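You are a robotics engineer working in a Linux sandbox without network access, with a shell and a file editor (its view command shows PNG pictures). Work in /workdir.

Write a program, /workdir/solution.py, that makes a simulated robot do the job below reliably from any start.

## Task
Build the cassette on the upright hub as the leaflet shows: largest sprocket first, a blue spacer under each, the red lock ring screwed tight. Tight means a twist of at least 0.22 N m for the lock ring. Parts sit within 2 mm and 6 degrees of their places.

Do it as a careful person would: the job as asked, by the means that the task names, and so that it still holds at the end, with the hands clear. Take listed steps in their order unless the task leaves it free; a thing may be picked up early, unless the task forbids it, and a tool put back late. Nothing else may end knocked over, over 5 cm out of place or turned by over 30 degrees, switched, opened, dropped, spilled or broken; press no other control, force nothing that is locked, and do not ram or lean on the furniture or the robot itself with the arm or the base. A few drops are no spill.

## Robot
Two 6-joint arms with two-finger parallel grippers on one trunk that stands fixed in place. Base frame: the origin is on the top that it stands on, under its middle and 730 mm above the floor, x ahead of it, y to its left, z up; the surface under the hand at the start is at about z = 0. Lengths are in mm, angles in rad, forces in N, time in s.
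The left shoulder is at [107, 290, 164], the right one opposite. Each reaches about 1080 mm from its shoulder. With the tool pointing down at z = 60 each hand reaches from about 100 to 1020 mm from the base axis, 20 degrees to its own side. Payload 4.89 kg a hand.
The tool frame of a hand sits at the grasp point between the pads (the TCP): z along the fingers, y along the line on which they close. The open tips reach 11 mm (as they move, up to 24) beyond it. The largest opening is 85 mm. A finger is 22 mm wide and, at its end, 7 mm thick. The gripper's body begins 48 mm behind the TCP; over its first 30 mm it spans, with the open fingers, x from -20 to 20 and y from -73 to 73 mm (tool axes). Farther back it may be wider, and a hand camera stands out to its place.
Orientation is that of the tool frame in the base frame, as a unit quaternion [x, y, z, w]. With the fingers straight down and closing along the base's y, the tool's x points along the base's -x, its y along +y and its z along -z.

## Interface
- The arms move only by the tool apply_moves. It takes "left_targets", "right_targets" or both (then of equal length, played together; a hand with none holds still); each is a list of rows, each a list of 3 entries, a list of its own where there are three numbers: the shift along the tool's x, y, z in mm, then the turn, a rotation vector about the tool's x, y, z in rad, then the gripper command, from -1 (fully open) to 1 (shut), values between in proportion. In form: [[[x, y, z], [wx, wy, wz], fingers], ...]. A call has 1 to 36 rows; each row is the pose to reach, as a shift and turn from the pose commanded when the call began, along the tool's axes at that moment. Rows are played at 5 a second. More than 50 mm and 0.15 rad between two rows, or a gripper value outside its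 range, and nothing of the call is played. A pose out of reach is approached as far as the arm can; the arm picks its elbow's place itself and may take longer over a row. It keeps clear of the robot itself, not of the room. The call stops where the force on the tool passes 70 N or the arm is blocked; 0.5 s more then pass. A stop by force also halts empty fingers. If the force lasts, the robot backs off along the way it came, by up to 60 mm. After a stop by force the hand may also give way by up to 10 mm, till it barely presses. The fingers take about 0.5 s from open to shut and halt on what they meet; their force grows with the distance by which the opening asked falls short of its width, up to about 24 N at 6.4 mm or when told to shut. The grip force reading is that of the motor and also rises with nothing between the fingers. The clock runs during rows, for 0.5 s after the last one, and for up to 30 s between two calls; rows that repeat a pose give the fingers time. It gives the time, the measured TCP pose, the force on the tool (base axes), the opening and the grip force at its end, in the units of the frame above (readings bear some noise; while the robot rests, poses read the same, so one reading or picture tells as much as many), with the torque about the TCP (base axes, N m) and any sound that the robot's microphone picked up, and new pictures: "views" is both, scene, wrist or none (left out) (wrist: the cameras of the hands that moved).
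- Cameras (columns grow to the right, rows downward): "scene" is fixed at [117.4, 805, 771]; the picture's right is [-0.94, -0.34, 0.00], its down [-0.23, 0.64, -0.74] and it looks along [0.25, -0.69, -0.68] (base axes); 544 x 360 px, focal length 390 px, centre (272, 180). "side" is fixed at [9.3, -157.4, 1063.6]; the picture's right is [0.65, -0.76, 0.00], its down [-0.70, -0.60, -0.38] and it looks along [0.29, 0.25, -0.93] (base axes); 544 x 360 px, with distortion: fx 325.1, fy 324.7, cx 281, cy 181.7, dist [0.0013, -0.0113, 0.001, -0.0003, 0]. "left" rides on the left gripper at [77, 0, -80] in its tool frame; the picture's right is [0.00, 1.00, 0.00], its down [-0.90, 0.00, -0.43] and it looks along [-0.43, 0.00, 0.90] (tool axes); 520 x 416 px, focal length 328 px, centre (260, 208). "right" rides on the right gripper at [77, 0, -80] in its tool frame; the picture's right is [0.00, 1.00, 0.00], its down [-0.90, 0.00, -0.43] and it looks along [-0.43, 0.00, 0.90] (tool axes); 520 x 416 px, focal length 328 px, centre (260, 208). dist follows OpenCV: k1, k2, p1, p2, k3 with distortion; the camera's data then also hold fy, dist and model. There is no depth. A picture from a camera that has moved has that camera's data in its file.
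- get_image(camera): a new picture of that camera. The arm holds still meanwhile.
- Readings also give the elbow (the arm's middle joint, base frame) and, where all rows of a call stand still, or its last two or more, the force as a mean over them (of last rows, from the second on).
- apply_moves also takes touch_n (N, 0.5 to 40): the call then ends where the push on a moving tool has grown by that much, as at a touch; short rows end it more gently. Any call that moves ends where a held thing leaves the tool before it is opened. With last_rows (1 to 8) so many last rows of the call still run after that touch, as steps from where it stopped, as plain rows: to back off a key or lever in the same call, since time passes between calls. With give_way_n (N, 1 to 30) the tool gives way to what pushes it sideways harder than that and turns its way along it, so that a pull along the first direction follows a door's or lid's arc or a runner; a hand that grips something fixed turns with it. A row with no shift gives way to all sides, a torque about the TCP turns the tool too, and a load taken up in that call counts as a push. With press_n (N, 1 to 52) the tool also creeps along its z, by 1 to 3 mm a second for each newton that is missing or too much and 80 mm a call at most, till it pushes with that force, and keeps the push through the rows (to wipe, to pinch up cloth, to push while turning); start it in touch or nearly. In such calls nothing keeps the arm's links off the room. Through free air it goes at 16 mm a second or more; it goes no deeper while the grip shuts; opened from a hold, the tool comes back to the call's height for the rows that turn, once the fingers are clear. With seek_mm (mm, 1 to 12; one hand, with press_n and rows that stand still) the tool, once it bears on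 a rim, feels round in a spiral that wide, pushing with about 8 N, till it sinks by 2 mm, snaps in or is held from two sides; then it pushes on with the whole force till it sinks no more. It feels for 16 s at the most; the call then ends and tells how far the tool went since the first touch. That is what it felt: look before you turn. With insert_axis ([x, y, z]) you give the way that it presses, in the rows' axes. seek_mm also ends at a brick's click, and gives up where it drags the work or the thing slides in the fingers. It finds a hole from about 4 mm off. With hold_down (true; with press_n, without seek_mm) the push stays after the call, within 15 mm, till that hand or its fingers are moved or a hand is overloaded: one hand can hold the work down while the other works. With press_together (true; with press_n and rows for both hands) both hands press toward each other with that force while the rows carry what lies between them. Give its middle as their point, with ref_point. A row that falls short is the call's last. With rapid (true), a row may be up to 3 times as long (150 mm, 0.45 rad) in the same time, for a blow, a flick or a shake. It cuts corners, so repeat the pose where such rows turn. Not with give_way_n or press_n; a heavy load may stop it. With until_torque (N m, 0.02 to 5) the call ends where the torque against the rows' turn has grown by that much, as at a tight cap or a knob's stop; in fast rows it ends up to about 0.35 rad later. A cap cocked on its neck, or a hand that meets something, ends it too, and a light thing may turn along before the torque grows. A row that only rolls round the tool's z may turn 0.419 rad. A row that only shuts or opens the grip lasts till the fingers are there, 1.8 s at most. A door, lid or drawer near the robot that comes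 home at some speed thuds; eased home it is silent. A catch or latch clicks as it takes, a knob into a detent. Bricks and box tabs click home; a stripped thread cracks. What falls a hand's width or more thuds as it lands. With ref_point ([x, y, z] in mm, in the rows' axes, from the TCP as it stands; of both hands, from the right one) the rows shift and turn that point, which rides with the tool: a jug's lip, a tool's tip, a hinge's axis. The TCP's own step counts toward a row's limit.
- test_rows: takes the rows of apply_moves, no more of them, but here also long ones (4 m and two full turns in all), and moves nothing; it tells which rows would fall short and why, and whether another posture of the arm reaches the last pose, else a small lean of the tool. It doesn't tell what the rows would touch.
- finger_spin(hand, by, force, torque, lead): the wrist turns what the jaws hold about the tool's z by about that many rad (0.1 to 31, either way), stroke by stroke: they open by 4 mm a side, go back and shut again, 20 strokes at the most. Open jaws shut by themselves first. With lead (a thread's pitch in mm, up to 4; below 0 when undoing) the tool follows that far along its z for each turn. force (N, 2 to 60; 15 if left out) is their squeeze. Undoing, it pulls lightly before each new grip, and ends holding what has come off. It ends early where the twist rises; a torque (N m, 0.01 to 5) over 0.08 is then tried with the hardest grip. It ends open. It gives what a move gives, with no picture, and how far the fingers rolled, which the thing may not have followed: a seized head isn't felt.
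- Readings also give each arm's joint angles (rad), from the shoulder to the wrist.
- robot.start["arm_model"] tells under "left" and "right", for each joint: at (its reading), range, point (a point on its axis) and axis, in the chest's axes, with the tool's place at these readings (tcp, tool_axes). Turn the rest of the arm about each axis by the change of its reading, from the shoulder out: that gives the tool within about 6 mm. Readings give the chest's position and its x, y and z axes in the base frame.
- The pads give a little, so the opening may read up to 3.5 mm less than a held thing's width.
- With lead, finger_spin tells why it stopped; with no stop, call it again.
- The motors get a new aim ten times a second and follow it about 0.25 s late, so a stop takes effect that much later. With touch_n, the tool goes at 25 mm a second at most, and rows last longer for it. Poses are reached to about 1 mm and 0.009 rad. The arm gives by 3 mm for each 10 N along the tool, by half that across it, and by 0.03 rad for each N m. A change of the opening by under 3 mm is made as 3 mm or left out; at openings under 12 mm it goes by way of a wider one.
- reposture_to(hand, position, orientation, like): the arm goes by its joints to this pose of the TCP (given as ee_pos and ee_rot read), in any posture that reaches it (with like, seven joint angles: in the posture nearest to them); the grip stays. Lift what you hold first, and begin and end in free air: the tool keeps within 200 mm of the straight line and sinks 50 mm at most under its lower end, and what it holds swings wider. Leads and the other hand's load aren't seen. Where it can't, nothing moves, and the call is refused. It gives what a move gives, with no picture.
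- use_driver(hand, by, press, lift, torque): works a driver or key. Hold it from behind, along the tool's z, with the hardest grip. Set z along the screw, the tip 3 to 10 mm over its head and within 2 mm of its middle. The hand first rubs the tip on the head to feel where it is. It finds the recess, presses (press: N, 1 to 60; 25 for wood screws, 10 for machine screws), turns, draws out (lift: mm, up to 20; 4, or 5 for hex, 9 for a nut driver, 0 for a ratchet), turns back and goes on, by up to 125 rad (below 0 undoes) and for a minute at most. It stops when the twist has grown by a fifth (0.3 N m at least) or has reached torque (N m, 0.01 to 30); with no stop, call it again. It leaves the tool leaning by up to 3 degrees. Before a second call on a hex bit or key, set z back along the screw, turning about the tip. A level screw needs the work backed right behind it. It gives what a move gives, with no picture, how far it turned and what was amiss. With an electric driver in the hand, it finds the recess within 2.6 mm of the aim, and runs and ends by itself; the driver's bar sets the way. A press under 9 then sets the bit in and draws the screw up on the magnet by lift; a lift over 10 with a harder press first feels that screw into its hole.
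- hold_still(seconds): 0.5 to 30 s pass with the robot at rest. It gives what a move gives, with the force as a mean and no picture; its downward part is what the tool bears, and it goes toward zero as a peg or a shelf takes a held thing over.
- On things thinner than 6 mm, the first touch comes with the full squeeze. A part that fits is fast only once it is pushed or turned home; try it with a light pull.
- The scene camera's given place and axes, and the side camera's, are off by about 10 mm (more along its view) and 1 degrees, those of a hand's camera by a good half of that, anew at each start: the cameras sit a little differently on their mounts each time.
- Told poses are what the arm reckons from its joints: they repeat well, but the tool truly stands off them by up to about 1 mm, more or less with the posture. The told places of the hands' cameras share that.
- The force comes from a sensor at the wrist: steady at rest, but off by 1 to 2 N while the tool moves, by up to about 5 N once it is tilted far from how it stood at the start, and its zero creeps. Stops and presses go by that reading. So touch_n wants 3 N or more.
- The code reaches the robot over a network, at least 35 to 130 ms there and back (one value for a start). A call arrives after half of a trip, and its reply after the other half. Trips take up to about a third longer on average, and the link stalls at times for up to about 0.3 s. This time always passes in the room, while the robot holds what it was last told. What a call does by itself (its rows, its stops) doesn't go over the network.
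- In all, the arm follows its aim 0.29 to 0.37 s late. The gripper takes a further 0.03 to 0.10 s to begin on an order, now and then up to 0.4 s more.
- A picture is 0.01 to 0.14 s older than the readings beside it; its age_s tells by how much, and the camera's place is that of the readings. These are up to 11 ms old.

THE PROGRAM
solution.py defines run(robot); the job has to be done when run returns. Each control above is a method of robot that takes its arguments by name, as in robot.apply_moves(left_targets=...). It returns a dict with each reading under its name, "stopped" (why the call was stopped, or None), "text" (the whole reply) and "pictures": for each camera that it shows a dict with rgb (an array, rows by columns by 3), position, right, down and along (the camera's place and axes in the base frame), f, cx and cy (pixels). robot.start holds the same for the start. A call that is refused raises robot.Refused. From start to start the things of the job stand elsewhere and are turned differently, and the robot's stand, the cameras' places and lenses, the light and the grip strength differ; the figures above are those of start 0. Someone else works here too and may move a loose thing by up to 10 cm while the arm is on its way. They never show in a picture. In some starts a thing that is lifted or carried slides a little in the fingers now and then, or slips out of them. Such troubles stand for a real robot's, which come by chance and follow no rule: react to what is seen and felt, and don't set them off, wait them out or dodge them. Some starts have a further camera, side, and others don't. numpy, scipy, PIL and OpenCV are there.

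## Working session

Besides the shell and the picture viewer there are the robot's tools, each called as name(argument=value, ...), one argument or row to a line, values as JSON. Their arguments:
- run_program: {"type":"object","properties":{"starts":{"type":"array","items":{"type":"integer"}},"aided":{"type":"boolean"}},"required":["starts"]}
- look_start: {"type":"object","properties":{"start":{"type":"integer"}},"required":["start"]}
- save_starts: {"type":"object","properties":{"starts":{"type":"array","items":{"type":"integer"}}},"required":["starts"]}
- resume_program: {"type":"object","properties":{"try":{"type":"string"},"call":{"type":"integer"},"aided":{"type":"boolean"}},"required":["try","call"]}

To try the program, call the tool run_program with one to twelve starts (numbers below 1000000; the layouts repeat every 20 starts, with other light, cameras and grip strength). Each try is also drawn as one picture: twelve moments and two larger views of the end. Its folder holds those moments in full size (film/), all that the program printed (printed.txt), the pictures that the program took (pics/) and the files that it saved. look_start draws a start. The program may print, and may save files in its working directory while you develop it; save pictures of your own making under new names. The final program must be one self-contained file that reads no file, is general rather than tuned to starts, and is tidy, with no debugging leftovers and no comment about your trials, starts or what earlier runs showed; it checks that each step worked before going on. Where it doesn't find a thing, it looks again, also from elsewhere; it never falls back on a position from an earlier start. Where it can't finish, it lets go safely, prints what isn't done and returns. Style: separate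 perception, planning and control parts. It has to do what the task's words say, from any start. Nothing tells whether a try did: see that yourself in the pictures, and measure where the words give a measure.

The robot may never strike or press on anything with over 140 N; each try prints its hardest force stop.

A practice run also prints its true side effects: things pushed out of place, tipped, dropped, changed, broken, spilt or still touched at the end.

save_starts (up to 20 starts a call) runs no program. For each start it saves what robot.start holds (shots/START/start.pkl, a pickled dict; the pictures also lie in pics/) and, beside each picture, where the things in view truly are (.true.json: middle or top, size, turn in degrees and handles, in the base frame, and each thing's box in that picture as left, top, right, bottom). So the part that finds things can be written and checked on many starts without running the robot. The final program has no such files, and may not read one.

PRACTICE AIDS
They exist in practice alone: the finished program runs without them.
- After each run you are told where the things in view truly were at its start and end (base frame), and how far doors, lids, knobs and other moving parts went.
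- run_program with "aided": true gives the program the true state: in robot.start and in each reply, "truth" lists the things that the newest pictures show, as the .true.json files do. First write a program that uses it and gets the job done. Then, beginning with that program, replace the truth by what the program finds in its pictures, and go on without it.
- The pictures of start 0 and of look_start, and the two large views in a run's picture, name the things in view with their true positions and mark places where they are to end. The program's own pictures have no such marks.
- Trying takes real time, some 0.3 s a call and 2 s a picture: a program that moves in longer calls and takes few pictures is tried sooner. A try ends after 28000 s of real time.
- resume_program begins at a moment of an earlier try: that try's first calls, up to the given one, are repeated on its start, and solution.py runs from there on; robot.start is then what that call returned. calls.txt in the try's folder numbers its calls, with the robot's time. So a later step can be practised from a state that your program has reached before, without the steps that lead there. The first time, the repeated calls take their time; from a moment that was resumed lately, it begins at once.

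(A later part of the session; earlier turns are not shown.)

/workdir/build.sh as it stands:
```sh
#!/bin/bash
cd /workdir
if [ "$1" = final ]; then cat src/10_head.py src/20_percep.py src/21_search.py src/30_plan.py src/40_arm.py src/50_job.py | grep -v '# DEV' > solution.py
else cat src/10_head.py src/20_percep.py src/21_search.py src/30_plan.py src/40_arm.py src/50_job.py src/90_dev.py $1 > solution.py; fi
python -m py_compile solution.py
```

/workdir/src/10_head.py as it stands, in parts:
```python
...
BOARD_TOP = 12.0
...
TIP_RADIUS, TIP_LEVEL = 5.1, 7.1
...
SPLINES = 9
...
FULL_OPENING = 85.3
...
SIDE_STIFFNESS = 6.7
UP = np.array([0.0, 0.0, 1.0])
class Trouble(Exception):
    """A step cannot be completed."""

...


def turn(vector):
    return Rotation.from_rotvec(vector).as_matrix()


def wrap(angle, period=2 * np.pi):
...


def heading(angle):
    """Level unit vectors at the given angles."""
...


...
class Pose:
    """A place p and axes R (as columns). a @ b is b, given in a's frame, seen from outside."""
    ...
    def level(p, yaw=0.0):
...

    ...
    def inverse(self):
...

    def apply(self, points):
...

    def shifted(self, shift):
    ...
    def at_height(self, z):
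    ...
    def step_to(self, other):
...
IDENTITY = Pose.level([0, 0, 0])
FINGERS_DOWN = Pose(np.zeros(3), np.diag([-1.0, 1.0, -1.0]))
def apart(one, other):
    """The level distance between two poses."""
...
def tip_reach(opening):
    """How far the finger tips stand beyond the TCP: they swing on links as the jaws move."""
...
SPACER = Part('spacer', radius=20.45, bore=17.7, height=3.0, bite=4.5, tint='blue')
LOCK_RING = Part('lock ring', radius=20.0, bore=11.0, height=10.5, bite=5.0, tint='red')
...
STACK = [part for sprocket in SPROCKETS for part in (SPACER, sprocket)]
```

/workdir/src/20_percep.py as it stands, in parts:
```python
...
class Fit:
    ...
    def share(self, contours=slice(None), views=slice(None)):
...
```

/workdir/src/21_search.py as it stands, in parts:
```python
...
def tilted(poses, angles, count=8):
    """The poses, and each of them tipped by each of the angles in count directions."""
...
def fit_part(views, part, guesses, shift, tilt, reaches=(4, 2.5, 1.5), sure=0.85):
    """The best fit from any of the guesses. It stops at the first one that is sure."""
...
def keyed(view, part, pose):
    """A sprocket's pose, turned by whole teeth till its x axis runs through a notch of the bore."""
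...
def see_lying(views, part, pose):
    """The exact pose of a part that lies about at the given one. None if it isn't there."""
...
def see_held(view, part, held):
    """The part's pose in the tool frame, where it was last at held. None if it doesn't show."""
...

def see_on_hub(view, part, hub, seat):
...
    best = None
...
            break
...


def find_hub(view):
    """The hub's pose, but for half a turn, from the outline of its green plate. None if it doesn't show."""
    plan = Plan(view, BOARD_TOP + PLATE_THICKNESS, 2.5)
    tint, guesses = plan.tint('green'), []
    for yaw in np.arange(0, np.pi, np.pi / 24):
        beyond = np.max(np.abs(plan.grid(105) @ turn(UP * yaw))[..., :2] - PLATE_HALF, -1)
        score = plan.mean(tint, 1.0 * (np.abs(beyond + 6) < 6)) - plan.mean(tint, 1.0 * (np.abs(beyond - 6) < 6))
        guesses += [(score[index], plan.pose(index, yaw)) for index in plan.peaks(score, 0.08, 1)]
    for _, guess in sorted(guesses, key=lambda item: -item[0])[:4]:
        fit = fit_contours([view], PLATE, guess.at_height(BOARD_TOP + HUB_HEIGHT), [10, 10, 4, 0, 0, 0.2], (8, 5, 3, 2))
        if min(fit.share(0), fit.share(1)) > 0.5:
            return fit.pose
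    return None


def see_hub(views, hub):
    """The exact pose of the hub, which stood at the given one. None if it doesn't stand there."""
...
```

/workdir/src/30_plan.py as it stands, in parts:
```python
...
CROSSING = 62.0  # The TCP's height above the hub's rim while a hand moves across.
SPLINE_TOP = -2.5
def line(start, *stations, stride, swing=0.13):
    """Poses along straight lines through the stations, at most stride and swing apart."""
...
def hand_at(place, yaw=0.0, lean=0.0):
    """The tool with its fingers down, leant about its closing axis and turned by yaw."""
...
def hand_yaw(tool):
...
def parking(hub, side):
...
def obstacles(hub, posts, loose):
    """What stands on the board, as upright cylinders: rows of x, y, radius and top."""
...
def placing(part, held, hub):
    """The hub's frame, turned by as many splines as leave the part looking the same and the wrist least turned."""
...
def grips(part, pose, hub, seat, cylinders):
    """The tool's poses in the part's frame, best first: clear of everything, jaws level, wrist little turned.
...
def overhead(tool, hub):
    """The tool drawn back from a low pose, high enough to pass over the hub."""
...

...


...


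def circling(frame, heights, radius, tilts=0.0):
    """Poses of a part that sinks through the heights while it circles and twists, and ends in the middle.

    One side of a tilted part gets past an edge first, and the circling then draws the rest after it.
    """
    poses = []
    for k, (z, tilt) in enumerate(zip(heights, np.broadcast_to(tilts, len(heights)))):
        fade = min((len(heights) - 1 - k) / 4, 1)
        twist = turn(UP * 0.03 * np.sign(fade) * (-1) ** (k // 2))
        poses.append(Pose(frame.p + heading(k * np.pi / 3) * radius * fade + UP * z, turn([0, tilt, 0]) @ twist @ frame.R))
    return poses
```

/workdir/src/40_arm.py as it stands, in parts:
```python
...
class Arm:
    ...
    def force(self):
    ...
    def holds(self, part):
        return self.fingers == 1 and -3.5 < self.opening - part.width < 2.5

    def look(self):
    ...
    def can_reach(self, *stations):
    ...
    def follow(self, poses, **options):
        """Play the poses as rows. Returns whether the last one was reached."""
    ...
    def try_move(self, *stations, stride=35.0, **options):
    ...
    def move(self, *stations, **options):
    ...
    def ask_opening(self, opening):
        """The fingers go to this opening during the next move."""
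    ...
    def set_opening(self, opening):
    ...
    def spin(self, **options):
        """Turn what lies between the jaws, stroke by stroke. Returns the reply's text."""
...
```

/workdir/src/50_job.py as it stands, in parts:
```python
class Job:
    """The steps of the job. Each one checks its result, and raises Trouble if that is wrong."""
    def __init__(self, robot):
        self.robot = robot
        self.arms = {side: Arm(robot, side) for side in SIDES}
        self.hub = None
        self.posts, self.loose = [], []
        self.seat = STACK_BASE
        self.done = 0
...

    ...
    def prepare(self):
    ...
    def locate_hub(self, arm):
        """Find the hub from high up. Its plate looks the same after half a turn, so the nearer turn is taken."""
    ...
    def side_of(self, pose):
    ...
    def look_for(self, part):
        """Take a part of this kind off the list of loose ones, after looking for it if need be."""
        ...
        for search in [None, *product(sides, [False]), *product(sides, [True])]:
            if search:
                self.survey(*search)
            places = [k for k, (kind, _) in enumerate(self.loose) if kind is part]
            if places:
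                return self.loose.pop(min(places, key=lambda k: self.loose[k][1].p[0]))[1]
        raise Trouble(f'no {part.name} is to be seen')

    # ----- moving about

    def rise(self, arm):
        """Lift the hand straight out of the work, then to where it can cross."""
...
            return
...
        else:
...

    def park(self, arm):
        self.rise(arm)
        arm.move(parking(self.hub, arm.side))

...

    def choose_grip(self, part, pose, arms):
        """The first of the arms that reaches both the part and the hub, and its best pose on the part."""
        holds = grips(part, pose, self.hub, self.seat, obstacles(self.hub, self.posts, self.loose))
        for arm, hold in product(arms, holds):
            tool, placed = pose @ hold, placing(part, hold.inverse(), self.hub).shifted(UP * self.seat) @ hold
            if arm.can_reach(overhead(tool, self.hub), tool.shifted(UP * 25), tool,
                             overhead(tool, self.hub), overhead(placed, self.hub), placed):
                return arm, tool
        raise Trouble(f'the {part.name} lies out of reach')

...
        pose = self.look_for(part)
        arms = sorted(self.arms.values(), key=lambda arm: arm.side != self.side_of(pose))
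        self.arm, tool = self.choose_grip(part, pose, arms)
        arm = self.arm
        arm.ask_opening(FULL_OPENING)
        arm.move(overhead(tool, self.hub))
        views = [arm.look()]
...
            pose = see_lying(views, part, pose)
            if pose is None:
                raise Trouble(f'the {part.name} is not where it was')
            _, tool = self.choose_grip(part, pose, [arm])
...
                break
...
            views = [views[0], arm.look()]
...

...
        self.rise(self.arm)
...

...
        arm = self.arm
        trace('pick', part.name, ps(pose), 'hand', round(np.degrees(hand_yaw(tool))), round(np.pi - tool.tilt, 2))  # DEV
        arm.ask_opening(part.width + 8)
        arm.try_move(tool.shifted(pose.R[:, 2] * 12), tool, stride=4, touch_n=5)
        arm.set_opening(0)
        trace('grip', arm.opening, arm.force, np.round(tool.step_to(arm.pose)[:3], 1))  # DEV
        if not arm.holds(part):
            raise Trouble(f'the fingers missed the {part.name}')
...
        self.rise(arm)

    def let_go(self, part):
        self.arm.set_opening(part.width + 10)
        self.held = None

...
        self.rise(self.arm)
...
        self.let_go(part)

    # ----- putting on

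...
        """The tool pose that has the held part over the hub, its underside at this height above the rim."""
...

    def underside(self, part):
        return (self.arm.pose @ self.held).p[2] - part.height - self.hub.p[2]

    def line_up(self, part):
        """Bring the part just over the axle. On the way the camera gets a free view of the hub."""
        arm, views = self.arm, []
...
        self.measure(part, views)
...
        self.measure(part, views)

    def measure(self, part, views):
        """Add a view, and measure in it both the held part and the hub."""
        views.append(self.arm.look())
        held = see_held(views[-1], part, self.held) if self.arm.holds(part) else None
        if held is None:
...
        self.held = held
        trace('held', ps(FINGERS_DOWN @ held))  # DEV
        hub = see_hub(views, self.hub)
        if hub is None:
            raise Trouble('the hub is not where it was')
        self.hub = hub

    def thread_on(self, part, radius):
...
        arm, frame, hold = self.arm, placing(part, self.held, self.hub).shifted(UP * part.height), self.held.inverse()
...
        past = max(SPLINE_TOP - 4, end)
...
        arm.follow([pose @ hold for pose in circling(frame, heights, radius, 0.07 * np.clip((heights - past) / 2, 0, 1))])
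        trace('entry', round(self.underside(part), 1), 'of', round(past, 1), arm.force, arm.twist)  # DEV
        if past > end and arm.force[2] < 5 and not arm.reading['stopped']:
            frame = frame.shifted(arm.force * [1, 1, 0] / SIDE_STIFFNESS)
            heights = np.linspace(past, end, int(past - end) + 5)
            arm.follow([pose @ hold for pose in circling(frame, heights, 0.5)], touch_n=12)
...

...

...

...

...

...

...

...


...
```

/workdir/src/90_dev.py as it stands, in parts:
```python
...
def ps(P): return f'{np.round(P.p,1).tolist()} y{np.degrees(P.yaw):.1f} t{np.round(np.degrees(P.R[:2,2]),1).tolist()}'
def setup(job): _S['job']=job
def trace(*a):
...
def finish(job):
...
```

run_program(
  starts=[0],
  aided=true,
)

```text
start 0: the program ran to its end; ended at 340 s after 216 calls; force stops 0; side effects: cas spacer2 is still touched; picture: runs/016_start0/film.png
truly, at the start (base frame, mm): cassette spacer middle [220.0, 235.0, 26.0], turned -90.0 degrees; eighteen tooth sprocket middle [417.0, -40.0, 25.0], turned -90.0 degrees; cassette spacer middle [220.0, 325.0, 26.0], turned -90.0 degrees; seventeen tooth sprocket middle [213.0, -145.0, 25.0], turned -73.0 degrees; cassette spacer middle [220.0, 415.0, 26.0], turned -90.0 degrees; sixteen tooth sprocket middle [417.0, -250.0, 25.0], turned -56.0 degrees; cassette spacer middle [315.0, 235.0, 26.0], turned -90.0 degrees; fifteen tooth sprocket middle [315.0, -145.0, 25.0], turned -39.0 degrees; cassette spacer middle [315.0, 325.0, 26.0], turned -90.0 degrees; fourteen tooth sprocket middle [417.0, -145.0, 25.0], turned -22.0 degrees; cassette spacer middle [315.0, 415.0, 26.0], turned -90.0 degrees; thirteen tooth sprocket middle [213.0, -40.0, 25.0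], turned -5.0 degrees; cassette spacer middle [410.0, 235.0, 26.0], turned -90.0 degrees; twelve tooth sprocket middle [315.0, -250.0, 25.0], turned 12.0 degrees; cassette spacer middle [410.0, 325.0, 26.0], turned -90.0 degrees; eleven tooth sprocket middle [315.0, -40.0, 25.0], turned 29.0 degrees
truly, at the end (base frame, mm): cassette spacer middle [220.0, 235.0, 26.0], turned -90.0 degrees; eighteen tooth sprocket middle [335.0, 95.0, 100.0], turned -91.0 degrees; cassette spacer middle [335.0, 95.0, 98.0], turned -62.0 degrees; seventeen tooth sprocket middle [213.0, -145.0, 25.0], turned -73.0 degrees; cassette spacer middle [335.0, 95.0, 178.0], turned -100.0 degrees; sixteen tooth sprocket middle [417.0, -250.0, 25.0], turned -56.0 degrees; cassette spacer middle [315.0, 235.0, 26.0], turned -90.0 degrees; fifteen tooth sprocket middle [315.0, -145.0, 25.0], turned -39.0 degrees; cassette spacer middle [315.0, 325.0, 26.0], turned -90.0 degrees; fourteen tooth sprocket middle [417.0, -145.0, 25.0], turned -22.0 degrees; cassette spacer middle [315.0, 415.0, 26.0], turned -90.0 degrees; thirteen tooth sprocket middle [213.0, -40.0, 25.0], turned -5.0 degrees; cassette spacer middle [410.0, 235.0, 26.0], turned -90.0 degrees; twelve tooth sprocket middle [315.0, -250.0, 25.0], turned 12.0 degrees; cassette spacer middle [410.0, 325.0, 26.0], turned -90.0 degrees; eleven tooth sprocket middle [315.0, -40.0, 25.0], turned 29.0 degrees
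Trying again: the spacer did not go down.
Trying again: the spacer did not go down.
Trying again: the spacer did not go down.
Trying again: the spacer did not go down.
Trying again: the spacer did not go down.
Trying again: the spacer did not go down.
Not done: the spacer would not go on.
```

```bash
cd /workdir; cut -c1-130 runs/016_start0/trace.txt | grep -E '#([0-4]|1[2-6]) ' | grep -vE 'hub \[|survey'; tail -n 3 runs/016_start0/calls.txt | cut -c1-200
```

```text
[22 #0 v6] mount [335.1, 94.9, 133.6] y90.1 t[0.0, 0.0] 0.69 [-1.991 -2.933 -5.421  0.    -0.002  0.003]
[38 #0 v11] mount [334.8, 95.1, 133.5] y-89.9 t[0.0, 0.0] 0.69 [-0.316 -2.972 -1.795  0.001  0.005 -0.005]
[94 #0 v19] pick spacer [219.8, 325.1, 26.5] y0.0 t[0.0, 0.0] hand -15 0.22
[99 #0 v19] grip 40.5 [-0.3  0.5  0.6] [ 0.1 -0.1 -0.8]
[105 #0 v20] held [-0.2, 0.0, -18.5] y15.0 t[-13.1, -0.0]
[108 #0 v21] held [-0.2, 0.0, -18.2] y15.1 t[-12.2, -0.5]
[118 #0 v21] entry -5.7 of -6.5 [-0.3  0.1  1.2] 0.02
[125 #0 v21] down -35.0 of -35.6 [-0.8  0.7  1.6] 0.02
[128 #0 v22] seated [-0.0, 0.2, -35.0] y0.0 t[-0.8, 1.7] want -34.0 [[72 70]] [[35 30]]
[143 #1 v24] pick 18-tooth sprocket [417.2, -40.2, 25.2] y70.1 t[0.0, 0.0] hand 0 0.0
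[147 #1 v24] grip 76.8 [ 0.5 -0.3  0.4] [ 0.6 -0.2 -0.6]
[152 #1 v25] held [0.2, 0.0, -10.8] y69.9 t[-0.1, 0.0]
[155 #1 v26] held [0.3, 0.0, -10.8] y69.9 t[0.1, -0.0]
[164 #1 v26] entry -6.3 of -6.5 [ 0.6  0.4 -0.2] -0.01
[172 #1 v26] down -34.1 of -34.0 [ 0.6  0.2 -0.3] -0.01
[175 #1 v27] seated [0.1, -0.3, -32.9] y0.0 t[-0.2, -0.0] want -32.2 [[106  28]] [[90 27]]
[191 #2 v29] pick spacer [219.6, 415.1, 26.8] y0.0 t[0.0, 0.0] hand 0 0.4
[196 #2 v29] grip 40.8 [-0.3  0.6  1.4] [ 0.1  0.3 -0.3]
[202 #2 v30] held [-0.3, -0.1, -18.0] y-0.0 t[-21.8, -0.8]
[206 #2 v31] held [-0.3, -0.0, -18.0] y-0.1 t[-21.0, -0.4]
[215 #2 v31] entry -5.9 of -6.5 [-0.7  0.   1.2] 0.07
[222 #2 v31] down -27.5 of -30.6 [-3.2  1.5 10.2] -0.03
[226 #2 v32] held [-0.3, -0.0, -17.9] y-0.0 t[-21.6, -0.8]
[229 #2 v33] held [-0.3, 0.0, -18.0] y-0.1 t[-20.9, -0.3]
[238 #2 v33] entry -5.6 of -6.5 [-0.4  0.   0.7] 0.04
[245 #2 v33] down -27.6 of -30.6 [-3.   1.9 10. ] -0.01
[249 #2 v34] held [-0.4, -0.0, -17.9] y-0.1 t[-21.6, -0.7]
[252 #2 v35] held [-0.3, -0.0, -17.9] y-0.1 t[-20.9, -0.5]
[262 #2 v35] entry -5.8 of -6.5 [-0.2 -0.1  0.6] 0.03
[268 #2 v35] down -27.4 of -30.5 [-3.2  1.9  9.9] -0.03
[272 #2 v36] held [-0.4, -0.0, -17.9] y-0.1 t[-21.5, -0.7]
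[276 #2 v37] held [-0.4, -0.0, -17.9] y-0.1 t[-21.0, -0.5]
[285 #2 v37] entry -5.9 of -6.5 [-1.  -0.6  0.8] 0.04
[292 #2 v37] down -27.5 of -30.5 [-2.   1.   9.1] -0.02
[295 #2 v38] held [-0.4, -0.0, -17.9] y-0.1 t[-21.4, -0.7]
[299 #2 v39] held [-0.4, -0.0, -17.9] y-0.1 t[-20.9, -0.6]
[308 #2 v39] entry -6.4 of -6.5 [-0.6 -0.4  0.9] 0.03
[315 #2 v39] down -27.3 of -30.5 [-2.2  1.   9.8] 0.04
[318 #2 v40] held [-0.4, -0.0, -17.8] y-0.0 t[-21.6, -0.8]
[322 #2 v41] held [-0.4, -0.0, -17.9] y-0.1 t[-21.0, -0.5]
[331 #2 v41] entry -6.0 of -6.5 [-0.6 -0.4  1. ] 0.04
[338 #2 v41] down -27.3 of -30.4 [-2.6  0.9 10.5] 0.01
214 337.7 s apply_moves
215 339.0 s apply_moves
216 340.2 s apply_moves
```

```bash
cd /workdir && python - <<'E'
def sub(f,*pairs):
    s=open(f).read()
    for a,b in pairs:
        assert a in s,(f,a)
        s=s.replace(a,b)
    open(f,'w').write(s)
s=open('src/21_search.py').read()
a=s.index('def see_on_hub');b=s.index('def find_hub')
s=s[:a]+'''def see_on_hub(view, part, hub, seat):
    """The part's pose if it hangs anywhere on the hub from its seat up, or lies askew on the top. Else None."""
    levels = [hub.shifted(UP * z) for z in np.arange(seat + part.height, part.height + 5, 2.5)]
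    askew = [hub.shifted(UP * (part.height + 1) + off) for off in [0, *(6 * heading(np.arange(6) * np.pi / 3))]]
    if part.teeth:
        askew = [pose @ Pose.level([0, 0, 0], k * 2 * np.pi / 3 / part.teeth) for pose in askew for k in range(3)]
    best = None
    for guesses, shift in ((levels[:1], 0.7), (tilted(levels, (0.12,), 4), 0.7), (tilted(askew, (0.3,), 4), 4)):
        fit = fit_part([view], part, guesses, (shift, shift, 3), 0.1)
        best = fit if best is None or fit.share() > best.share() + 0.03 else best
        trace('on hub', ps(hub.inverse() @ fit.pose), 'want', round(seat + part.height, 1), fit.visible, fit.matched)  # DEV
        if best.share() > (0.45 if part is SPACER else 0.75):
            break
    return best.pose if best.share() > (0.3 if part is SPACER else 0.6) else None


'''+s[b:]
open('src/21_search.py','w').write(s)

sub('src/30_plan.py',('def circling','''def overhang(part, held):
    """How far the corners of the finger tips stand below the held part."""
    corners = list(product((-11, 11), (-part.radius, part.radius), [tip_reach(part.width)]))
    return -held.inverse().apply(corners)[:, 2].min() - part.height


def free_spot(hub, cylinders):
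    """The place on the board, on the robot's side of the hub, that is farthest from everything."""
    spots = hub.p + 120 * heading(np.linspace(np.pi / 2, 3 * np.pi / 2, 13))
    room = (np.linalg.norm(spots[:, None, :2] - cylinders[:, :2], axis=2) - cylinders[:, 2]).min(1)
    return np.r_[spots[room.argmax(), :2], BOARD_TOP]


def circling'''))
sub('src/40_arm.py',("-6 < self.opening","-3.5 < self.opening"))

s=open('src/50_job.py').read()
a=s.index('    # ----- moving about')
s=s[:a].replace("self.arm, self.held, self.source = None, None, None","self.arm, self.held = self.arms['left'], None")+'''    # ----- moving about

    def rise(self, arm):
        """Lift the hand straight out of the work, then to where it can cross."""
        crossing = arm.aim.at_height(self.hub.p[2] + CROSSING)
        if arm.aim.p[2] > crossing.p[2] - 5:
            return
        if apart(arm.aim, self.hub) < 40:
            arm.move(crossing, stride=10)
        else:
            lifted = arm.aim.shifted(UP * 15)
            if not arm.follow(line(arm.aim, lifted, stride=5) + line(lifted, overhead(arm.aim, self.hub), stride=30)):
                raise Trouble(f"the {arm.side} hand did not get clear ({arm.reading['stopped']})")

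    def park(self, arm):
        self.rise(arm)
        arm.move(parking(self.hub, arm.side))

    # ----- picking up and putting down

    def choose_grip(self, part, pose, arms):
        """The first of the arms that reaches both the part and the hub, and its best pose on the part."""
        holds = grips(part, pose, self.hub, self.seat, obstacles(self.hub, self.posts, self.loose))
        for arm, hold in product(arms, holds):
            tool, placed = pose @ hold, placing(part, hold.inverse(), self.hub).shifted(UP * self.seat) @ hold
            if arm.can_reach(overhead(tool, self.hub), tool.shifted(UP * 25), tool,
                             overhead(tool, self.hub), overhead(placed, self.hub), placed):
                return arm, tool
        raise Trouble(f'the {part.name} lies out of reach')

    def fetch(self, part):
        """Pick up a part of this kind from the board, looking at it from above and again from close by."""
        pose = self.look_for(part)
        arms = sorted(self.arms.values(), key=lambda arm: arm.side != self.side_of(pose))
        self.arm, tool = self.choose_grip(part, pose, arms)
        arm = self.arm
        arm.ask_opening(FULL_OPENING)
        arm.move(overhead(tool, self.hub))
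        views = [arm.look()]
        for _ in range(4):
            pose = see_lying(views, part, pose)
            if pose is None:
                raise Trouble(f'the {part.name} is not where it was')
            _, tool = self.choose_grip(part, pose, [arm])
            if len(views) > 1 and np.linalg.norm(arm.aim.step_to(tool)[3:]) < 0.3:
                break
            self.approach(part, pose, tool)
            views = [views[0], arm.look()]
        self.grasp(part, pose, tool)

    def approach(self, part, pose, tool):
        self.rise(self.arm)
        self.arm.ask_opening(part.width + 14)
        self.arm.move(overhead(tool, self.hub))
        self.arm.move(tool.shifted(pose.R[:, 2] * 24), touch_n=6)

    def grasp(self, part, pose, tool):
        """Go down round the part, or till the finger tips touch what it lies on, and shut the fingers."""
        arm = self.arm
        trace('pick', part.name, ps(pose), 'hand', round(np.degrees(hand_yaw(tool))), round(np.pi - tool.tilt, 2))  # DEV
        arm.ask_opening(part.width + 8)
        arm.try_move(tool.shifted(pose.R[:, 2] * 12), tool, stride=4, touch_n=5)
        arm.set_opening(0)
        trace('grip', arm.opening, arm.force, np.round(tool.step_to(arm.pose)[:3], 1))  # DEV
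        if not arm.holds(part):
            raise Trouble(f'the fingers missed the {part.name}')
        self.held = arm.pose.inverse() @ pose
        self.rise(arm)

    def let_go(self, part):
        self.arm.set_opening(part.width + 10)
        self.held = None

    def set_down(self, part):
        """Lay the held part on a free spot of the board."""
        spot = free_spot(self.hub, obstacles(self.hub, self.posts, self.loose))
        tool = placing(part, self.held, Pose.level(spot + UP * part.height, self.hub.yaw)) @ self.held.inverse()
        self.rise(self.arm)
        self.arm.move(overhead(tool, self.hub))
        self.arm.try_move(tool.shifted(UP * 30), tool, stride=8, touch_n=5)
        self.let_go(part)

    # ----- putting on

    def carrying(self, part, underside):
        """The tool pose that has the held part over the hub, its underside at this height above the rim."""
        return placing(part, self.held, self.hub).shifted(UP * (underside + part.height)) @ self.held.inverse()

    def underside(self, part):
        return (self.arm.pose @ self.held).p[2] - part.height - self.hub.p[2]

    def line_up(self, part):
        """Bring the part just over the axle. On the way the camera gets a free view of the hub."""
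        arm, views = self.arm, []
        arm.move(self.carrying(part, 36).shifted(55 * heading(hand_yaw(self.carrying(part, 0)))))
        self.measure(part, views)
        arm.move(self.carrying(part, 26))
        arm.move(self.carrying(part, TIP_LEVEL + 7), stride=6, touch_n=6)
        self.measure(part, views)

    def measure(self, part, views):
        """Add a view, and measure in it both the held part and the hub."""
        views.append(self.arm.look())
        held = see_held(views[-1], part, self.held) if self.arm.holds(part) else None
        if held is None:
            raise BadGrip(f'the {part.name} is not in the fingers as it was')
        self.held = held
        trace('held', ps(FINGERS_DOWN @ held))  # DEV
        hub = see_hub(views, self.hub)
        if hub is None:
            raise Trouble('the hub is not where it was')
        self.hub = hub

    def thread_on(self, part, radius):
        """Work the part past the hub's rim and the ends of its splines, and down as far as the fingers can go."""
        arm, frame, hold = self.arm, placing(part, self.held, self.hub).shifted(UP * part.height), self.held.inverse()
        end = self.seat + max(overhang(part, self.held) - (SPACER.height if part.teeth else 0) + 0.3, 0)
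        past = max(SPLINE_TOP - 4, end)
        heights = np.linspace(2.4, past, max(int((2.4 - past) / 0.25), 6))
        arm.move(frame.shifted(UP * max(4, past)) @ hold, stride=4, touch_n=5)
        arm.follow([pose @ hold for pose in circling(frame, heights, radius, 0.07 * np.clip((heights - past) / 2, 0, 1))])
        trace('entry', round(self.underside(part), 1), 'of', round(past, 1), arm.force, arm.twist)  # DEV
        if past > end and arm.force[2] < 5 and not arm.reading['stopped']:
            frame = frame.shifted(arm.force * [1, 1, 0] / SIDE_STIFFNESS)
            heights = np.linspace(past, end, int(past - end) + 5)
            arm.follow([pose @ hold for pose in circling(frame, heights, 0.5)], touch_n=12)
            trace('down', round(self.underside(part), 1), 'of', round(end, 1), arm.force, arm.twist)  # DEV
        if self.underside(part) > end + 2 or not arm.holds(part):
            raise Trouble(f'the {part.name} did not go down')

    def look_on_hub(self, part):
        """The pose of the part on the hub, seen by the empty hand. None if it isn't there."""
        arm = self.arm
        arm.move(arm.aim.at_height(max(arm.aim.p[2], self.hub.p[2] + 42)),
                 hand_at(self.hub.p + UP * 45, hand_yaw(arm.aim)), stride=15)
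        view = arm.look()
        hub = see_hub([view], self.hub)
        if hub is None:
            raise Trouble('the hub is not where it was')
        self.hub = hub
        pose = see_on_hub(view, part, hub, self.seat)
        return keyed(view, part, pose) if pose and part.teeth and abs(wrap(pose.yaw - hub.yaw)) > 0.06 else pose

    def is_seated(self, part, pose):
        """Whether the part is in its place. A spacer that is on the splines will go down with the next sprocket."""
        local = self.hub.inverse() @ pose
        above = local.p[2] - part.height - self.seat
        if part is SPACER:
            return apart(local, IDENTITY) < 1.3 and (above < 1.5 or local.p[2] < SPLINE_TOP + 0.5)
        turned = abs(wrap(local.yaw, 2 * np.pi / np.gcd(part.teeth, SPLINES)))
        return apart(local, IDENTITY) < 1.3 and above < 1.2 and local.tilt < 0.05 and turned < 0.06

    def put_on(self, part):
        """Get one part into its place, whatever goes amiss on the way."""
        released, jams = False, 0
        for _ in range(10):
            try:
                if released:
                    pose, released = self.look_on_hub(part), False
                    if pose and self.is_seated(part, pose):
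                        self.park(self.arm)
                        return
                    if pose is None:
                        raise Trouble(f'the {part.name} is not on the hub')
                    _, tool = self.choose_grip(part, pose, [self.arm])
                    self.approach(part, pose, tool)
                    self.grasp(part, pose, tool)
                elif self.held is None:
                    self.fetch(part)
                self.line_up(part)
                jams += 1
                self.thread_on(part, min(0.5 + 0.3 * jams, 1.7))
                self.let_go(part)
                released = True
            except Trouble as trouble:
                print(f'Trying again: {trouble}.')
                trace('TROUBLE', trouble)  # DEV
                released = self.regroup(part, trouble) or released
        raise Trouble(f'the {part.name} would not go on')

    def regroup(self, part, trouble):
        """Get clear after a mishap, and find the hub anew. Returns whether the part may have fallen on the hub."""
        arm = self.arm
        lost = self.held is not None and not arm.holds(part)
        if not arm.holds(part):
            self.let_go(part)
            self.loose = []
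        elif isinstance(trouble, BadGrip):
            self.set_down(part)
            self.loose = []
        try:
            self.rise(arm)
        except Trouble:
            self.let_go(part)
            self.rise(arm)
            lost = True
        self.locate_hub(arm)
        if self.held is None and not lost:
            self.park(arm)
        return lost

    # ----- the lock ring

    def screw_on(self):
        ring = LOCK_RING
        self.fetch(ring)
        arm = self.arm
        self.line_up(ring)
        trace('RING lined up'); finish(self)  # DEV
        arm.try_move(self.carrying(ring, 4), self.carrying(ring, -4), stride=1.5, touch_n=4)
        trace('ring down', round(self.underside(ring), 1), arm.force)  # DEV
        top = self.underside(ring) + ring.height
        self.let_go(ring)
        trace(ps(self.look_on_hub(ring) or IDENTITY))  # DEV
        arm.move(hand_at(self.hub.p + UP * (top + tip_reach(ring.width) - 4.5)), stride=5, touch_n=5)
        for _ in range(3):
            text = arm.spin(by=14, force=15, torque=0.32, lead=1)
            trace('spin', ps(arm.pose @ FINGERS_DOWN), [l for l in text.split('\\n') if not l.startswith(('left', 'right', 'chest'))], arm.force, arm.twist)  # DEV
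        trace(ps(self.look_on_hub(ring) or IDENTITY))  # DEV
        self.park(arm)

    def build(self):
        self.prepare()
        for part in STACK:
            self.put_on(part)
            self.seat += part.height
            self.done += 1
        self.seat -= 4.5
        self.screw_on()


def run(robot):
    job = Job(robot)
    setup(job)  # DEV
    try:
        job.build()
    except Trouble as trouble:
        print(f'Not done: {trouble}.')
    finish(job)  # DEV
'''
open('src/50_job.py','w').write(s)
sub('src/10_head.py',('''

def turn(''','''

class BadGrip(Trouble):
    """A part has shifted so far in the fingers that it has to be gripped anew."""


def turn('''))
E
./build.sh
```

```text
(no output)
```

run_program(
  starts=[0,5,6],
  aided=true,
)

```text
start 0: the program ran to its end; ended at 991 s after 610 calls; force stops 1, the hardest at 70 N; side effects: none; picture: runs/017_start0/film.png
truly, at the start (base frame, mm): cassette spacer middle [220.0, 235.0, 26.0], turned -90.0 degrees; eighteen tooth sprocket middle [417.0, -40.0, 25.0], turned -90.0 degrees; cassette spacer middle [220.0, 325.0, 26.0], turned -90.0 degrees; seventeen tooth sprocket middle [213.0, -145.0, 25.0], turned -73.0 degrees; cassette spacer middle [220.0, 415.0, 26.0], turned -90.0 degrees; sixteen tooth sprocket middle [417.0, -250.0, 25.0], turned -56.0 degrees; cassette spacer middle [315.0, 235.0, 26.0], turned -90.0 degrees; fifteen tooth sprocket middle [315.0, -145.0, 25.0], turned -39.0 degrees; cassette spacer middle [315.0, 325.0, 26.0], turned -90.0 degrees; fourteen tooth sprocket middle [417.0, -145.0, 25.0], turned -22.0 degrees; cassette spacer middle [315.0, 415.0, 26.0], turned -90.0 degrees; thirteen tooth sprocket middle [213.0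, -40.0, 25.0], turned -5.0 degrees; cassette spacer middle [410.0, 235.0, 26.0], turned -90.0 degrees; twelve tooth sprocket middle [315.0, -250.0, 25.0], turned 12.0 degrees; cassette spacer middle [410.0, 325.0, 26.0], turned -90.0 degrees; eleven tooth sprocket middle [315.0, -40.0, 25.0], turned 29.0 degrees
truly, at the end (base frame, mm): cassette spacer middle [335.0, 95.0, 107.0], turned -100.0 degrees; eighteen tooth sprocket middle [334.0, 95.0, 100.0], turned -90.0 degrees; cassette spacer middle [335.0, 95.0, 102.0], turned -61.0 degrees; seventeen tooth sprocket middle [335.0, 95.0, 105.0], turned -90.0 degrees; cassette spacer middle [335.0, 95.0, 97.0], turned -100.0 degrees; sixteen tooth sprocket middle [334.0, 95.0, 109.0], turned -90.0 degrees; cassette spacer middle [335.0, 95.0, 121.0], turned -101.0 degrees; fifteen tooth sprocket middle [335.0, 95.0, 114.0], turned -90.0 degrees; cassette spacer middle [335.0, 95.0, 117.0], turned -100.0 degrees; fourteen tooth sprocket middle [335.0, 95.0, 119.0], turned -90.0 degrees; cassette spacer middle [335.0, 95.0, 112.0], turned -100.0 degrees; thirteen tooth sprocket middle [335.0, 95.0, 124.0], turned -91.0 degrees; cassette spacer middle [335.0, 95.0, 131.0], turned 72.0 degrees; twelve tooth sprocket middle [335.0, 95.0, 129.0], turned 30.0 degrees; cassette spacer middle [335.0, 95.0, 126.0], turned -101.0 degrees; eleven tooth sprocket middle [337.0, 100.0, 134.0], turned 157.0 degrees
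Trying again: the fingers missed the spacer.
Trying again: the left hand did not get through (stopped in row 11 (left hand): the held thing left the tool; the commanded pose is now the measured one).
Trying again: the spacer is not on the hub.
Trying again: the spacer is not where it was.

start 5: the program ran to its end; ended at 1190 s after 699 calls; force stops 1, the hardest at 70 N; side effects: none; picture: runs/017_start5/film.png
truly, at the start (base frame, mm): cassette spacer middle [220.0, 235.0, 26.0], turned -90.0 degrees; eighteen tooth sprocket middle [417.0, -40.0, 25.0], turned -90.0 degrees; cassette spacer middle [220.0, 325.0, 26.0], turned -90.0 degrees; seventeen tooth sprocket middle [213.0, -145.0, 25.0], turned -73.0 degrees; cassette spacer middle [220.0, 415.0, 26.0], turned -90.0 degrees; sixteen tooth sprocket middle [417.0, -250.0, 25.0], turned -56.0 degrees; cassette spacer middle [315.0, 235.0, 26.0], turned -90.0 degrees; fifteen tooth sprocket middle [315.0, -145.0, 25.0], turned -39.0 degrees; cassette spacer middle [315.0, 325.0, 26.0], turned -90.0 degrees; fourteen tooth sprocket middle [417.0, -145.0, 25.0], turned -22.0 degrees; cassette spacer middle [315.0, 415.0, 26.0], turned -90.0 degrees; thirteen tooth sprocket middle [213.0, -40.0, 25.0], turned -5.0 degrees; twelve tooth sprocket middle [315.0, -250.0, 25.0], turned 12.0 degrees; cassette spacer middle [410.0, 325.0, 26.0], turned -90.0 degrees; eleven tooth sprocket middle [315.0, -40.0, 25.0], turned 29.0 degrees; lock ring middle [401.0, 499.0, 15.0], turned 137.0 degrees
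truly, at the end (base frame, mm): cassette spacer middle [320.0, 99.0, 107.0], turned -102.0 degrees; eighteen tooth sprocket middle [321.0, 99.0, 100.0], turned -92.0 degrees; cassette spacer middle [321.0, 99.0, 102.0], turned -63.0 degrees; seventeen tooth sprocket middle [321.0, 99.0, 105.0], turned -92.0 degrees; sixteen tooth sprocket middle [321.0, 99.0, 109.0], turned -92.0 degrees; cassette spacer middle [305.0, 239.0, 26.0], turned -92.0 degrees; fifteen tooth sprocket middle [321.0, 99.0, 114.0], turned -92.0 degrees; cassette spacer middle [321.0, 99.0, 117.0], turned -101.0 degrees; fourteen tooth sprocket middle [460.0, -90.0, 10.0], turned 89.0 degrees; cassette spacer middle [321.0, 99.0, 112.0], turned -101.0 degrees; thirteen tooth sprocket middle [194.0, -32.0, 25.0], turned -7.0 degrees; cassette spacer middle [400.0, 236.0, 26.0], turned -92.0 degrees; twelve tooth sprocket middle [288.0, -246.0, 25.0], turned 9.0 degrees; cassette spacer middle [403.0, 326.0, 26.0], turned -92.0 degrees; eleven tooth sprocket middle [296.0, -35.0, 25.0], turned 27.0 degrees; lock ring middle [400.0, 504.0, 13.0], turned 128.0 degrees
Trying again: the fingers missed the 14-tooth sprocket.
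Trying again: the fingers missed the 14-tooth sprocket.
Trying again: the fingers missed the 14-tooth sprocket.
Trying again: the fingers missed the 14-tooth sprocket.
Trying again: the fingers missed the 14-tooth sprocket.
Trying again: the fingers missed the 14-tooth sprocket.
Trying again: the fingers missed the 14-tooth sprocket.
Trying again: no 14-tooth sprocket is to be seen.
Trying again: no 14-tooth sprocket is to be seen.
Trying again: no 14-tooth sprocket is to be seen.
Not done: the 14-tooth sprocket would not go on.

start 6: the program ran to its end; ended at 952 s after 563 calls; force stops 2, the hardest at 70 N; side effects: none; picture: runs/017_start6/film.png
truly, at the start (base frame, mm): cassette spacer middle [270.0, 235.0, 26.0], turned -90.0 degrees; eighteen tooth sprocket middle [467.0, -40.0, 25.0], turned -90.0 degrees; cassette spacer middle [270.0, 325.0, 26.0], turned -90.0 degrees; seventeen tooth sprocket middle [263.0, -145.0, 25.0], turned -73.0 degrees; cassette spacer middle [270.0, 415.0, 26.0], turned -90.0 degrees; sixteen tooth sprocket middle [467.0, -250.0, 25.0], turned -56.0 degrees; cassette spacer middle [365.0, 235.0, 26.0], turned -90.0 degrees; fifteen tooth sprocket middle [365.0, -145.0, 25.0], turned -39.0 degrees; cassette spacer middle [365.0, 325.0, 26.0], turned -90.0 degrees; fourteen tooth sprocket middle [467.0, -145.0, 25.0], turned -22.0 degrees; cassette spacer middle [365.0, 415.0, 26.0], turned -90.0 degrees; cassette spacer middle [460.0, 235.0, 26.0], turned -90.0 degrees; twelve tooth sprocket middle [365.0, -250.0, 25.0], turned 12.0 degrees; cassette spacer middle [460.0, 325.0, 26.0], turned -90.0 degrees; eleven tooth sprocket middle [365.0, -40.0, 25.0], turned 29.0 degrees; lock ring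 middle [404.0, 506.0, 12.0], turned 170.0 degrees
truly, at the end (base frame, mm): cassette spacer middle [384.0, 94.0, 97.0], turned -102.0 degrees; eighteen tooth sprocket middle [383.0, 94.0, 100.0], turned -91.0 degrees; cassette spacer middle [384.0, 94.0, 102.0], turned -101.0 degrees; seventeen tooth sprocket middle [383.0, 94.0, 105.0], turned -91.0 degrees; cassette spacer middle [384.0, 94.0, 107.0], turned -101.0 degrees; sixteen tooth sprocket middle [384.0, 94.0, 109.0], turned -91.0 degrees; cassette spacer middle [384.0, 94.0, 112.0], turned -88.0 degrees; fifteen tooth sprocket middle [384.0, 94.0, 114.0], turned -91.0 degrees; cassette spacer middle [383.0, 94.0, 117.0], turned -101.0 degrees; fourteen tooth sprocket middle [384.0, 94.0, 119.0], turned -91.0 degrees; cassette spacer middle [384.0, 94.0, 122.0], turned -101.0 degrees; thirteen tooth sprocket middle [455.0, 6.0, 13.0], turned -178.0 degrees; cassette spacer middle [460.0, 235.0, 26.0], turned -90.0 degrees; twelve tooth sprocket middle [365.0, -250.0, 25.0], turned 12.0 degrees; cassette spacer middle [460.0, 325.0, 26.0], turned -90.0 degrees; eleven tooth sprocket middle [365.0, -40.0, 25.0], turned 29.0 degrees
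Trying again: the right hand did not get through (stopped in row 12 (right hand): the held thing left the tool; the commanded pose is now the measured one).
Trying again: the 13-tooth sprocket is not on the hub.
Trying again: the fingers missed the 13-tooth sprocket.
Trying again: the fingers missed the 13-tooth sprocket.
Trying again: the fingers missed the 13-tooth sprocket.
Trying again: the fingers missed the 13-tooth sprocket.
Trying again: the fingers missed the 13-tooth sprocket.
Trying again: the fingers missed the 13-tooth sprocket.
Trying again: the fingers missed the 13-tooth sprocket.
Trying again: the fingers missed the 13-tooth sprocket.
Not done: the 13-tooth sprocket would not go on.
```

```bash
cd /workdir; for s in 0 5 6; do echo == $s; grep -E 'TROUBLE|stop' runs/017_start$s/trace.txt | cut -c1-170 | head -8; done; grep -E '#1[4-6] ' runs/017_start0/trace.txt | grep -vE '\] hub \[|survey' | cut -c1-420
```

```text
== 0
[680 #14 v89] TROUBLE the fingers missed the spacer
[719 #14 v95] stop left [411.1, 209.6, 41.0] y-89.7 t[2.2, -25.8] [ 1.1  2.1 -2.2] stopped in row 1 (left hand): the force on the tool passed its limit at 70 N (the readi
[724 #14 v95] stop left [388.0, 77.1, 193.7] y-19.1 t[0.5, 0.1] [0.9 0.9 0.3] stopped in row 11 (left hand): the held thing left the tool; the commanded pose is now the m
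[724 #14 v95] TROUBLE the left hand did not get through (stopped in row 11 (left hand): the held thing left the tool; the commanded pose is now the measured one)
[731 #14 v97] TROUBLE the spacer is not on the hub
[781 #14 v106] TROUBLE the spacer is not where it was
[926 #16 v128] stop left [335.7, 94.9, 162.3] y-10.1 t[0.8, -0.2] [1.6 0.  0.7] stopped in row 12 (left hand): the force on the tool changed by as much as was asked; the 
[960 #16 v129] spin [334.9, 94.9, 161.3] y-81.6 t[-0.0, 0.3] ['clock: 959.9', 'stops so far: 1, the hardest at 70 N', 'fingers rolled: 5.131', 'strokes: 4', 'stopped: the
== 5
[489 #9 v64] TROUBLE the fingers missed the 14-tooth sprocket
[530 #9 v70] stop right [416.7, -144.3, 42.5] y42.2 t[-0.1, -0.1] [-0.6 -0.4  0.2] stopped in row 2 (right hand): the held thing left the tool; the commanded pose is now 
[530 #9 v70] TROUBLE the fingers missed the 14-tooth sprocket
[572 #9 v76] stop right [389.6, -94.9, 35.9] y93.3 t[-0.1, 0.1] [-0.6 -0.2  0. ] stopped in row 2 (right hand): the force on the tool passed its limit at 70 N (the readin
[572 #9 v76] TROUBLE the fingers missed the 14-tooth sprocket
[615 #9 v82] TROUBLE the fingers missed the 14-tooth sprocket
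[657 #9 v88] TROUBLE the fingers missed the 14-tooth sprocket
[764 #9 v103] TROUBLE the fingers missed the 14-tooth sprocket
== 6
[573 #11 v74] stop right [426.3, 58.4, 188.4] y-41.8 t[0.1, -0.0] [-0.3  0.4  0.7] stopped in row 12 (right hand): the held thing left the tool; the commanded pose is now
[573 #11 v74] TROUBLE the right hand did not get through (stopped in row 12 (right hand): the held thing left the tool; the commanded pose is now the measured one)
[582 #11 v76] TROUBLE the 13-tooth sprocket is not on the hub
[623 #11 v82] TROUBLE the fingers missed the 13-tooth sprocket
[668 #11 v88] TROUBLE the fingers missed the 13-tooth sprocket
[714 #11 v94] TROUBLE the fingers missed the 13-tooth sprocket
[760 #11 v100] TROUBLE the fingers missed the 13-tooth sprocket
[807 #11 v106] TROUBLE the fingers missed the 13-tooth sprocket
[676 #14 v89] pick spacer [410.1, 235.1, 27.3] y0.1 t[0.0, 0.0] hand 0 0.0
[680 #14 v89] grip 6.5 [-3.1  2.8 14.1] [-0.7 -0.2 -4. ]
[680 #14 v89] TROUBLE the fingers missed the spacer
[716 #14 v95] pick spacer [410.6, 218.4, 23.8] y-0.2 t[2.3, -25.4] hand -90 0.46
[719 #14 v95] stop left [411.1, 209.6, 41.0] y-89.7 t[2.2, -25.8] [ 1.1  2.1 -2.2] stopped in row 1 (left hand): the force on the tool passed its limit at 70 N (the readings are from after the stop); the commanded pose is now the measured one
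[719 #14 v95] grip 40.8 [ 1.1  2.1 -2.2] [-0.2 -0.3 -0. ]
[724 #14 v95] stop left [388.0, 77.1, 193.7] y-19.1 t[0.5, 0.1] [0.9 0.9 0.3] stopped in row 11 (left hand): the held thing left the tool; the commanded pose is now the measured one
[724 #14 v95] TROUBLE the left hand did not get through (stopped in row 11 (left hand): the held thing left the tool; the commanded pose is now the measured one)
[731 #14 v97] on hub [-0.0, 0.1, 1.6] y-0.0 t[0.4, -1.3] want -0.4 [[72 69]] [[6 0]]
[731 #14 v97] on hub [0.1, 0.1, 7.8] y0.1 t[-1.3, 9.7] want -0.4 [[72 68]] [[12  0]]
[731 #14 v97] on hub [-5.6, -2.3, 4.7] y0.2 t[-1.2, 16.7] want -0.4 [[72 67]] [[12  2]]
[731 #14 v97] TROUBLE the spacer is not on the hub
[781 #14 v106] TROUBLE the spacer is not where it was
[843 #14 v116] pick spacer [486.9, -104.6, 13.3] y-0.1 t[-32.2, -1.8] hand 0 0.6
[848 #14 v116] grip 40.5 [ 0.9  0.2 -0.2] [-0.5 -0.2 -0. ]
[852 #14 v117] held [-0.5, -0.1, -19.4] y-0.4 t[1.1, 1.0]
[855 #14 v118] held [-0.3, -0.1, -19.4] y-0.4 t[1.6, 0.9]
[861 #14 v118] entry -3.1 of -2.6 [-0.8 -0.1 -0.3] -0.02
[864 #14 v119] on hub [-0.2, -0.1, -0.8] y0.0 t[-0.3, -1.1] want -0.4 [[72 70]] [[72 44]]
[878 #15 v121] pick 11-tooth sprocket [314.9, -40.0, 25.3] y29.0 t[0.0, 0.0] hand 70 0.0
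[882 #15 v121] grip 49.0 [-0.4  0.8 -0.4] [-0.9 -0.5  0.3]
[888 #15 v122] held [-0.8, -0.0, -17.4] y-40.9 t[-0.2, -0.3]
[891 #15 v123] held [-0.8, -0.1, -17.3] y-41.0 t[-0.0, -0.1]
[895 #15 v123] entry -0.6 of -0.4 [-0.4  0.   0.5] -0.03
[898 #15 v124] on hub [-0.2, 0.1, 1.0] y-0.2 t[-0.1, 0.1] want 1.4 [[60 27]] [[56 27]]
[912 #16 v126] pick lock ring [465.0, 398.0, 20.6] y-0.0 t[0.0, 0.0] hand 0 0.0
[916 #16 v126] grip 40.1 [1.3 0.7 0.5] [-0.1 -0.4 -0.2]
[921 #16 v127] held [-0.1, -0.1, -17.9] y0.1 t[-0.9, 0.0]
[923 #16 v128] held [-0.1, -0.0, -18.0] y0.1 t[-0.7, -0.0]
[923 #16 v128] RING lined up
[926 #16 v128] stop left [335.7, 94.9, 162.3] y-10.1 t[0.8, -0.2] [1.6 0.  0.7] stopped in row 12 (left hand): the force on the tool changed by as much as was asked; the commanded pose now lies on the row's line, as far along as the tool got
[926 #16 v128] ring down 0.3 [1.6 0.  0.7]
[929 #16 v129] on hub [0.1, 0.8, 10.8] y0.0 t[-0.0, -1.6] want 7.4 [[72 57]] [[61 30]]
[929 #16 v129] on hub [0.2, 0.8, 11.8] y-0.0 t[0.3, 1.7] want 7.4 [[72 56]] [[56 43]]
[929 #16 v129] [335.8, 94.9, 145.3] y-89.7 t[1.7, -0.3]
[960 #16 v129] spin [334.9, 94.9, 161.3] y-81.6 t[-0.0, 0.3] ['clock: 959.9', 'stops so far: 1, the hardest at 70 N', 'fingers rolled: 5.131', 'strokes: 4', 'stopped: the twist at the wrist rose to the torque asked for'] [1.1 0.1 0.1] -0.01
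[973 #16 v129] spin [334.8, 94.8, 161.5] y-87.9 t[-0.0, 0.5] ['clock: 972.8', 'stops so far: 1, the hardest at 70 N', 'fingers rolled: 0.0', 'strokes: 2', 'stopped: the twist at the wrist rose to the torque asked for'] [ 0.9  0.3 -0.5] -0.01
[986 #16 v129] spin [334.6, 94.7, 161.7] y-93.7 t[0.1, 0.4] ['clock: 985.5', 'stops so far: 1, the hardest at 70 N', 'fingers rolled: 0.0', 'strokes: 2', 'stopped: the twist at the wrist rose to the torque asked for'] [ 1.  -0.1  0.2] 0.0
[987 #16 v130] on hub [1.0, 0.1, 10.3] y0.0 t[-0.5, 0.7] want 7.4 [[72 57]] [[66 46]]
[987 #16 v130] [334.4, 94.1, 143.8] y-89.8 t[0.7, 0.5]
```

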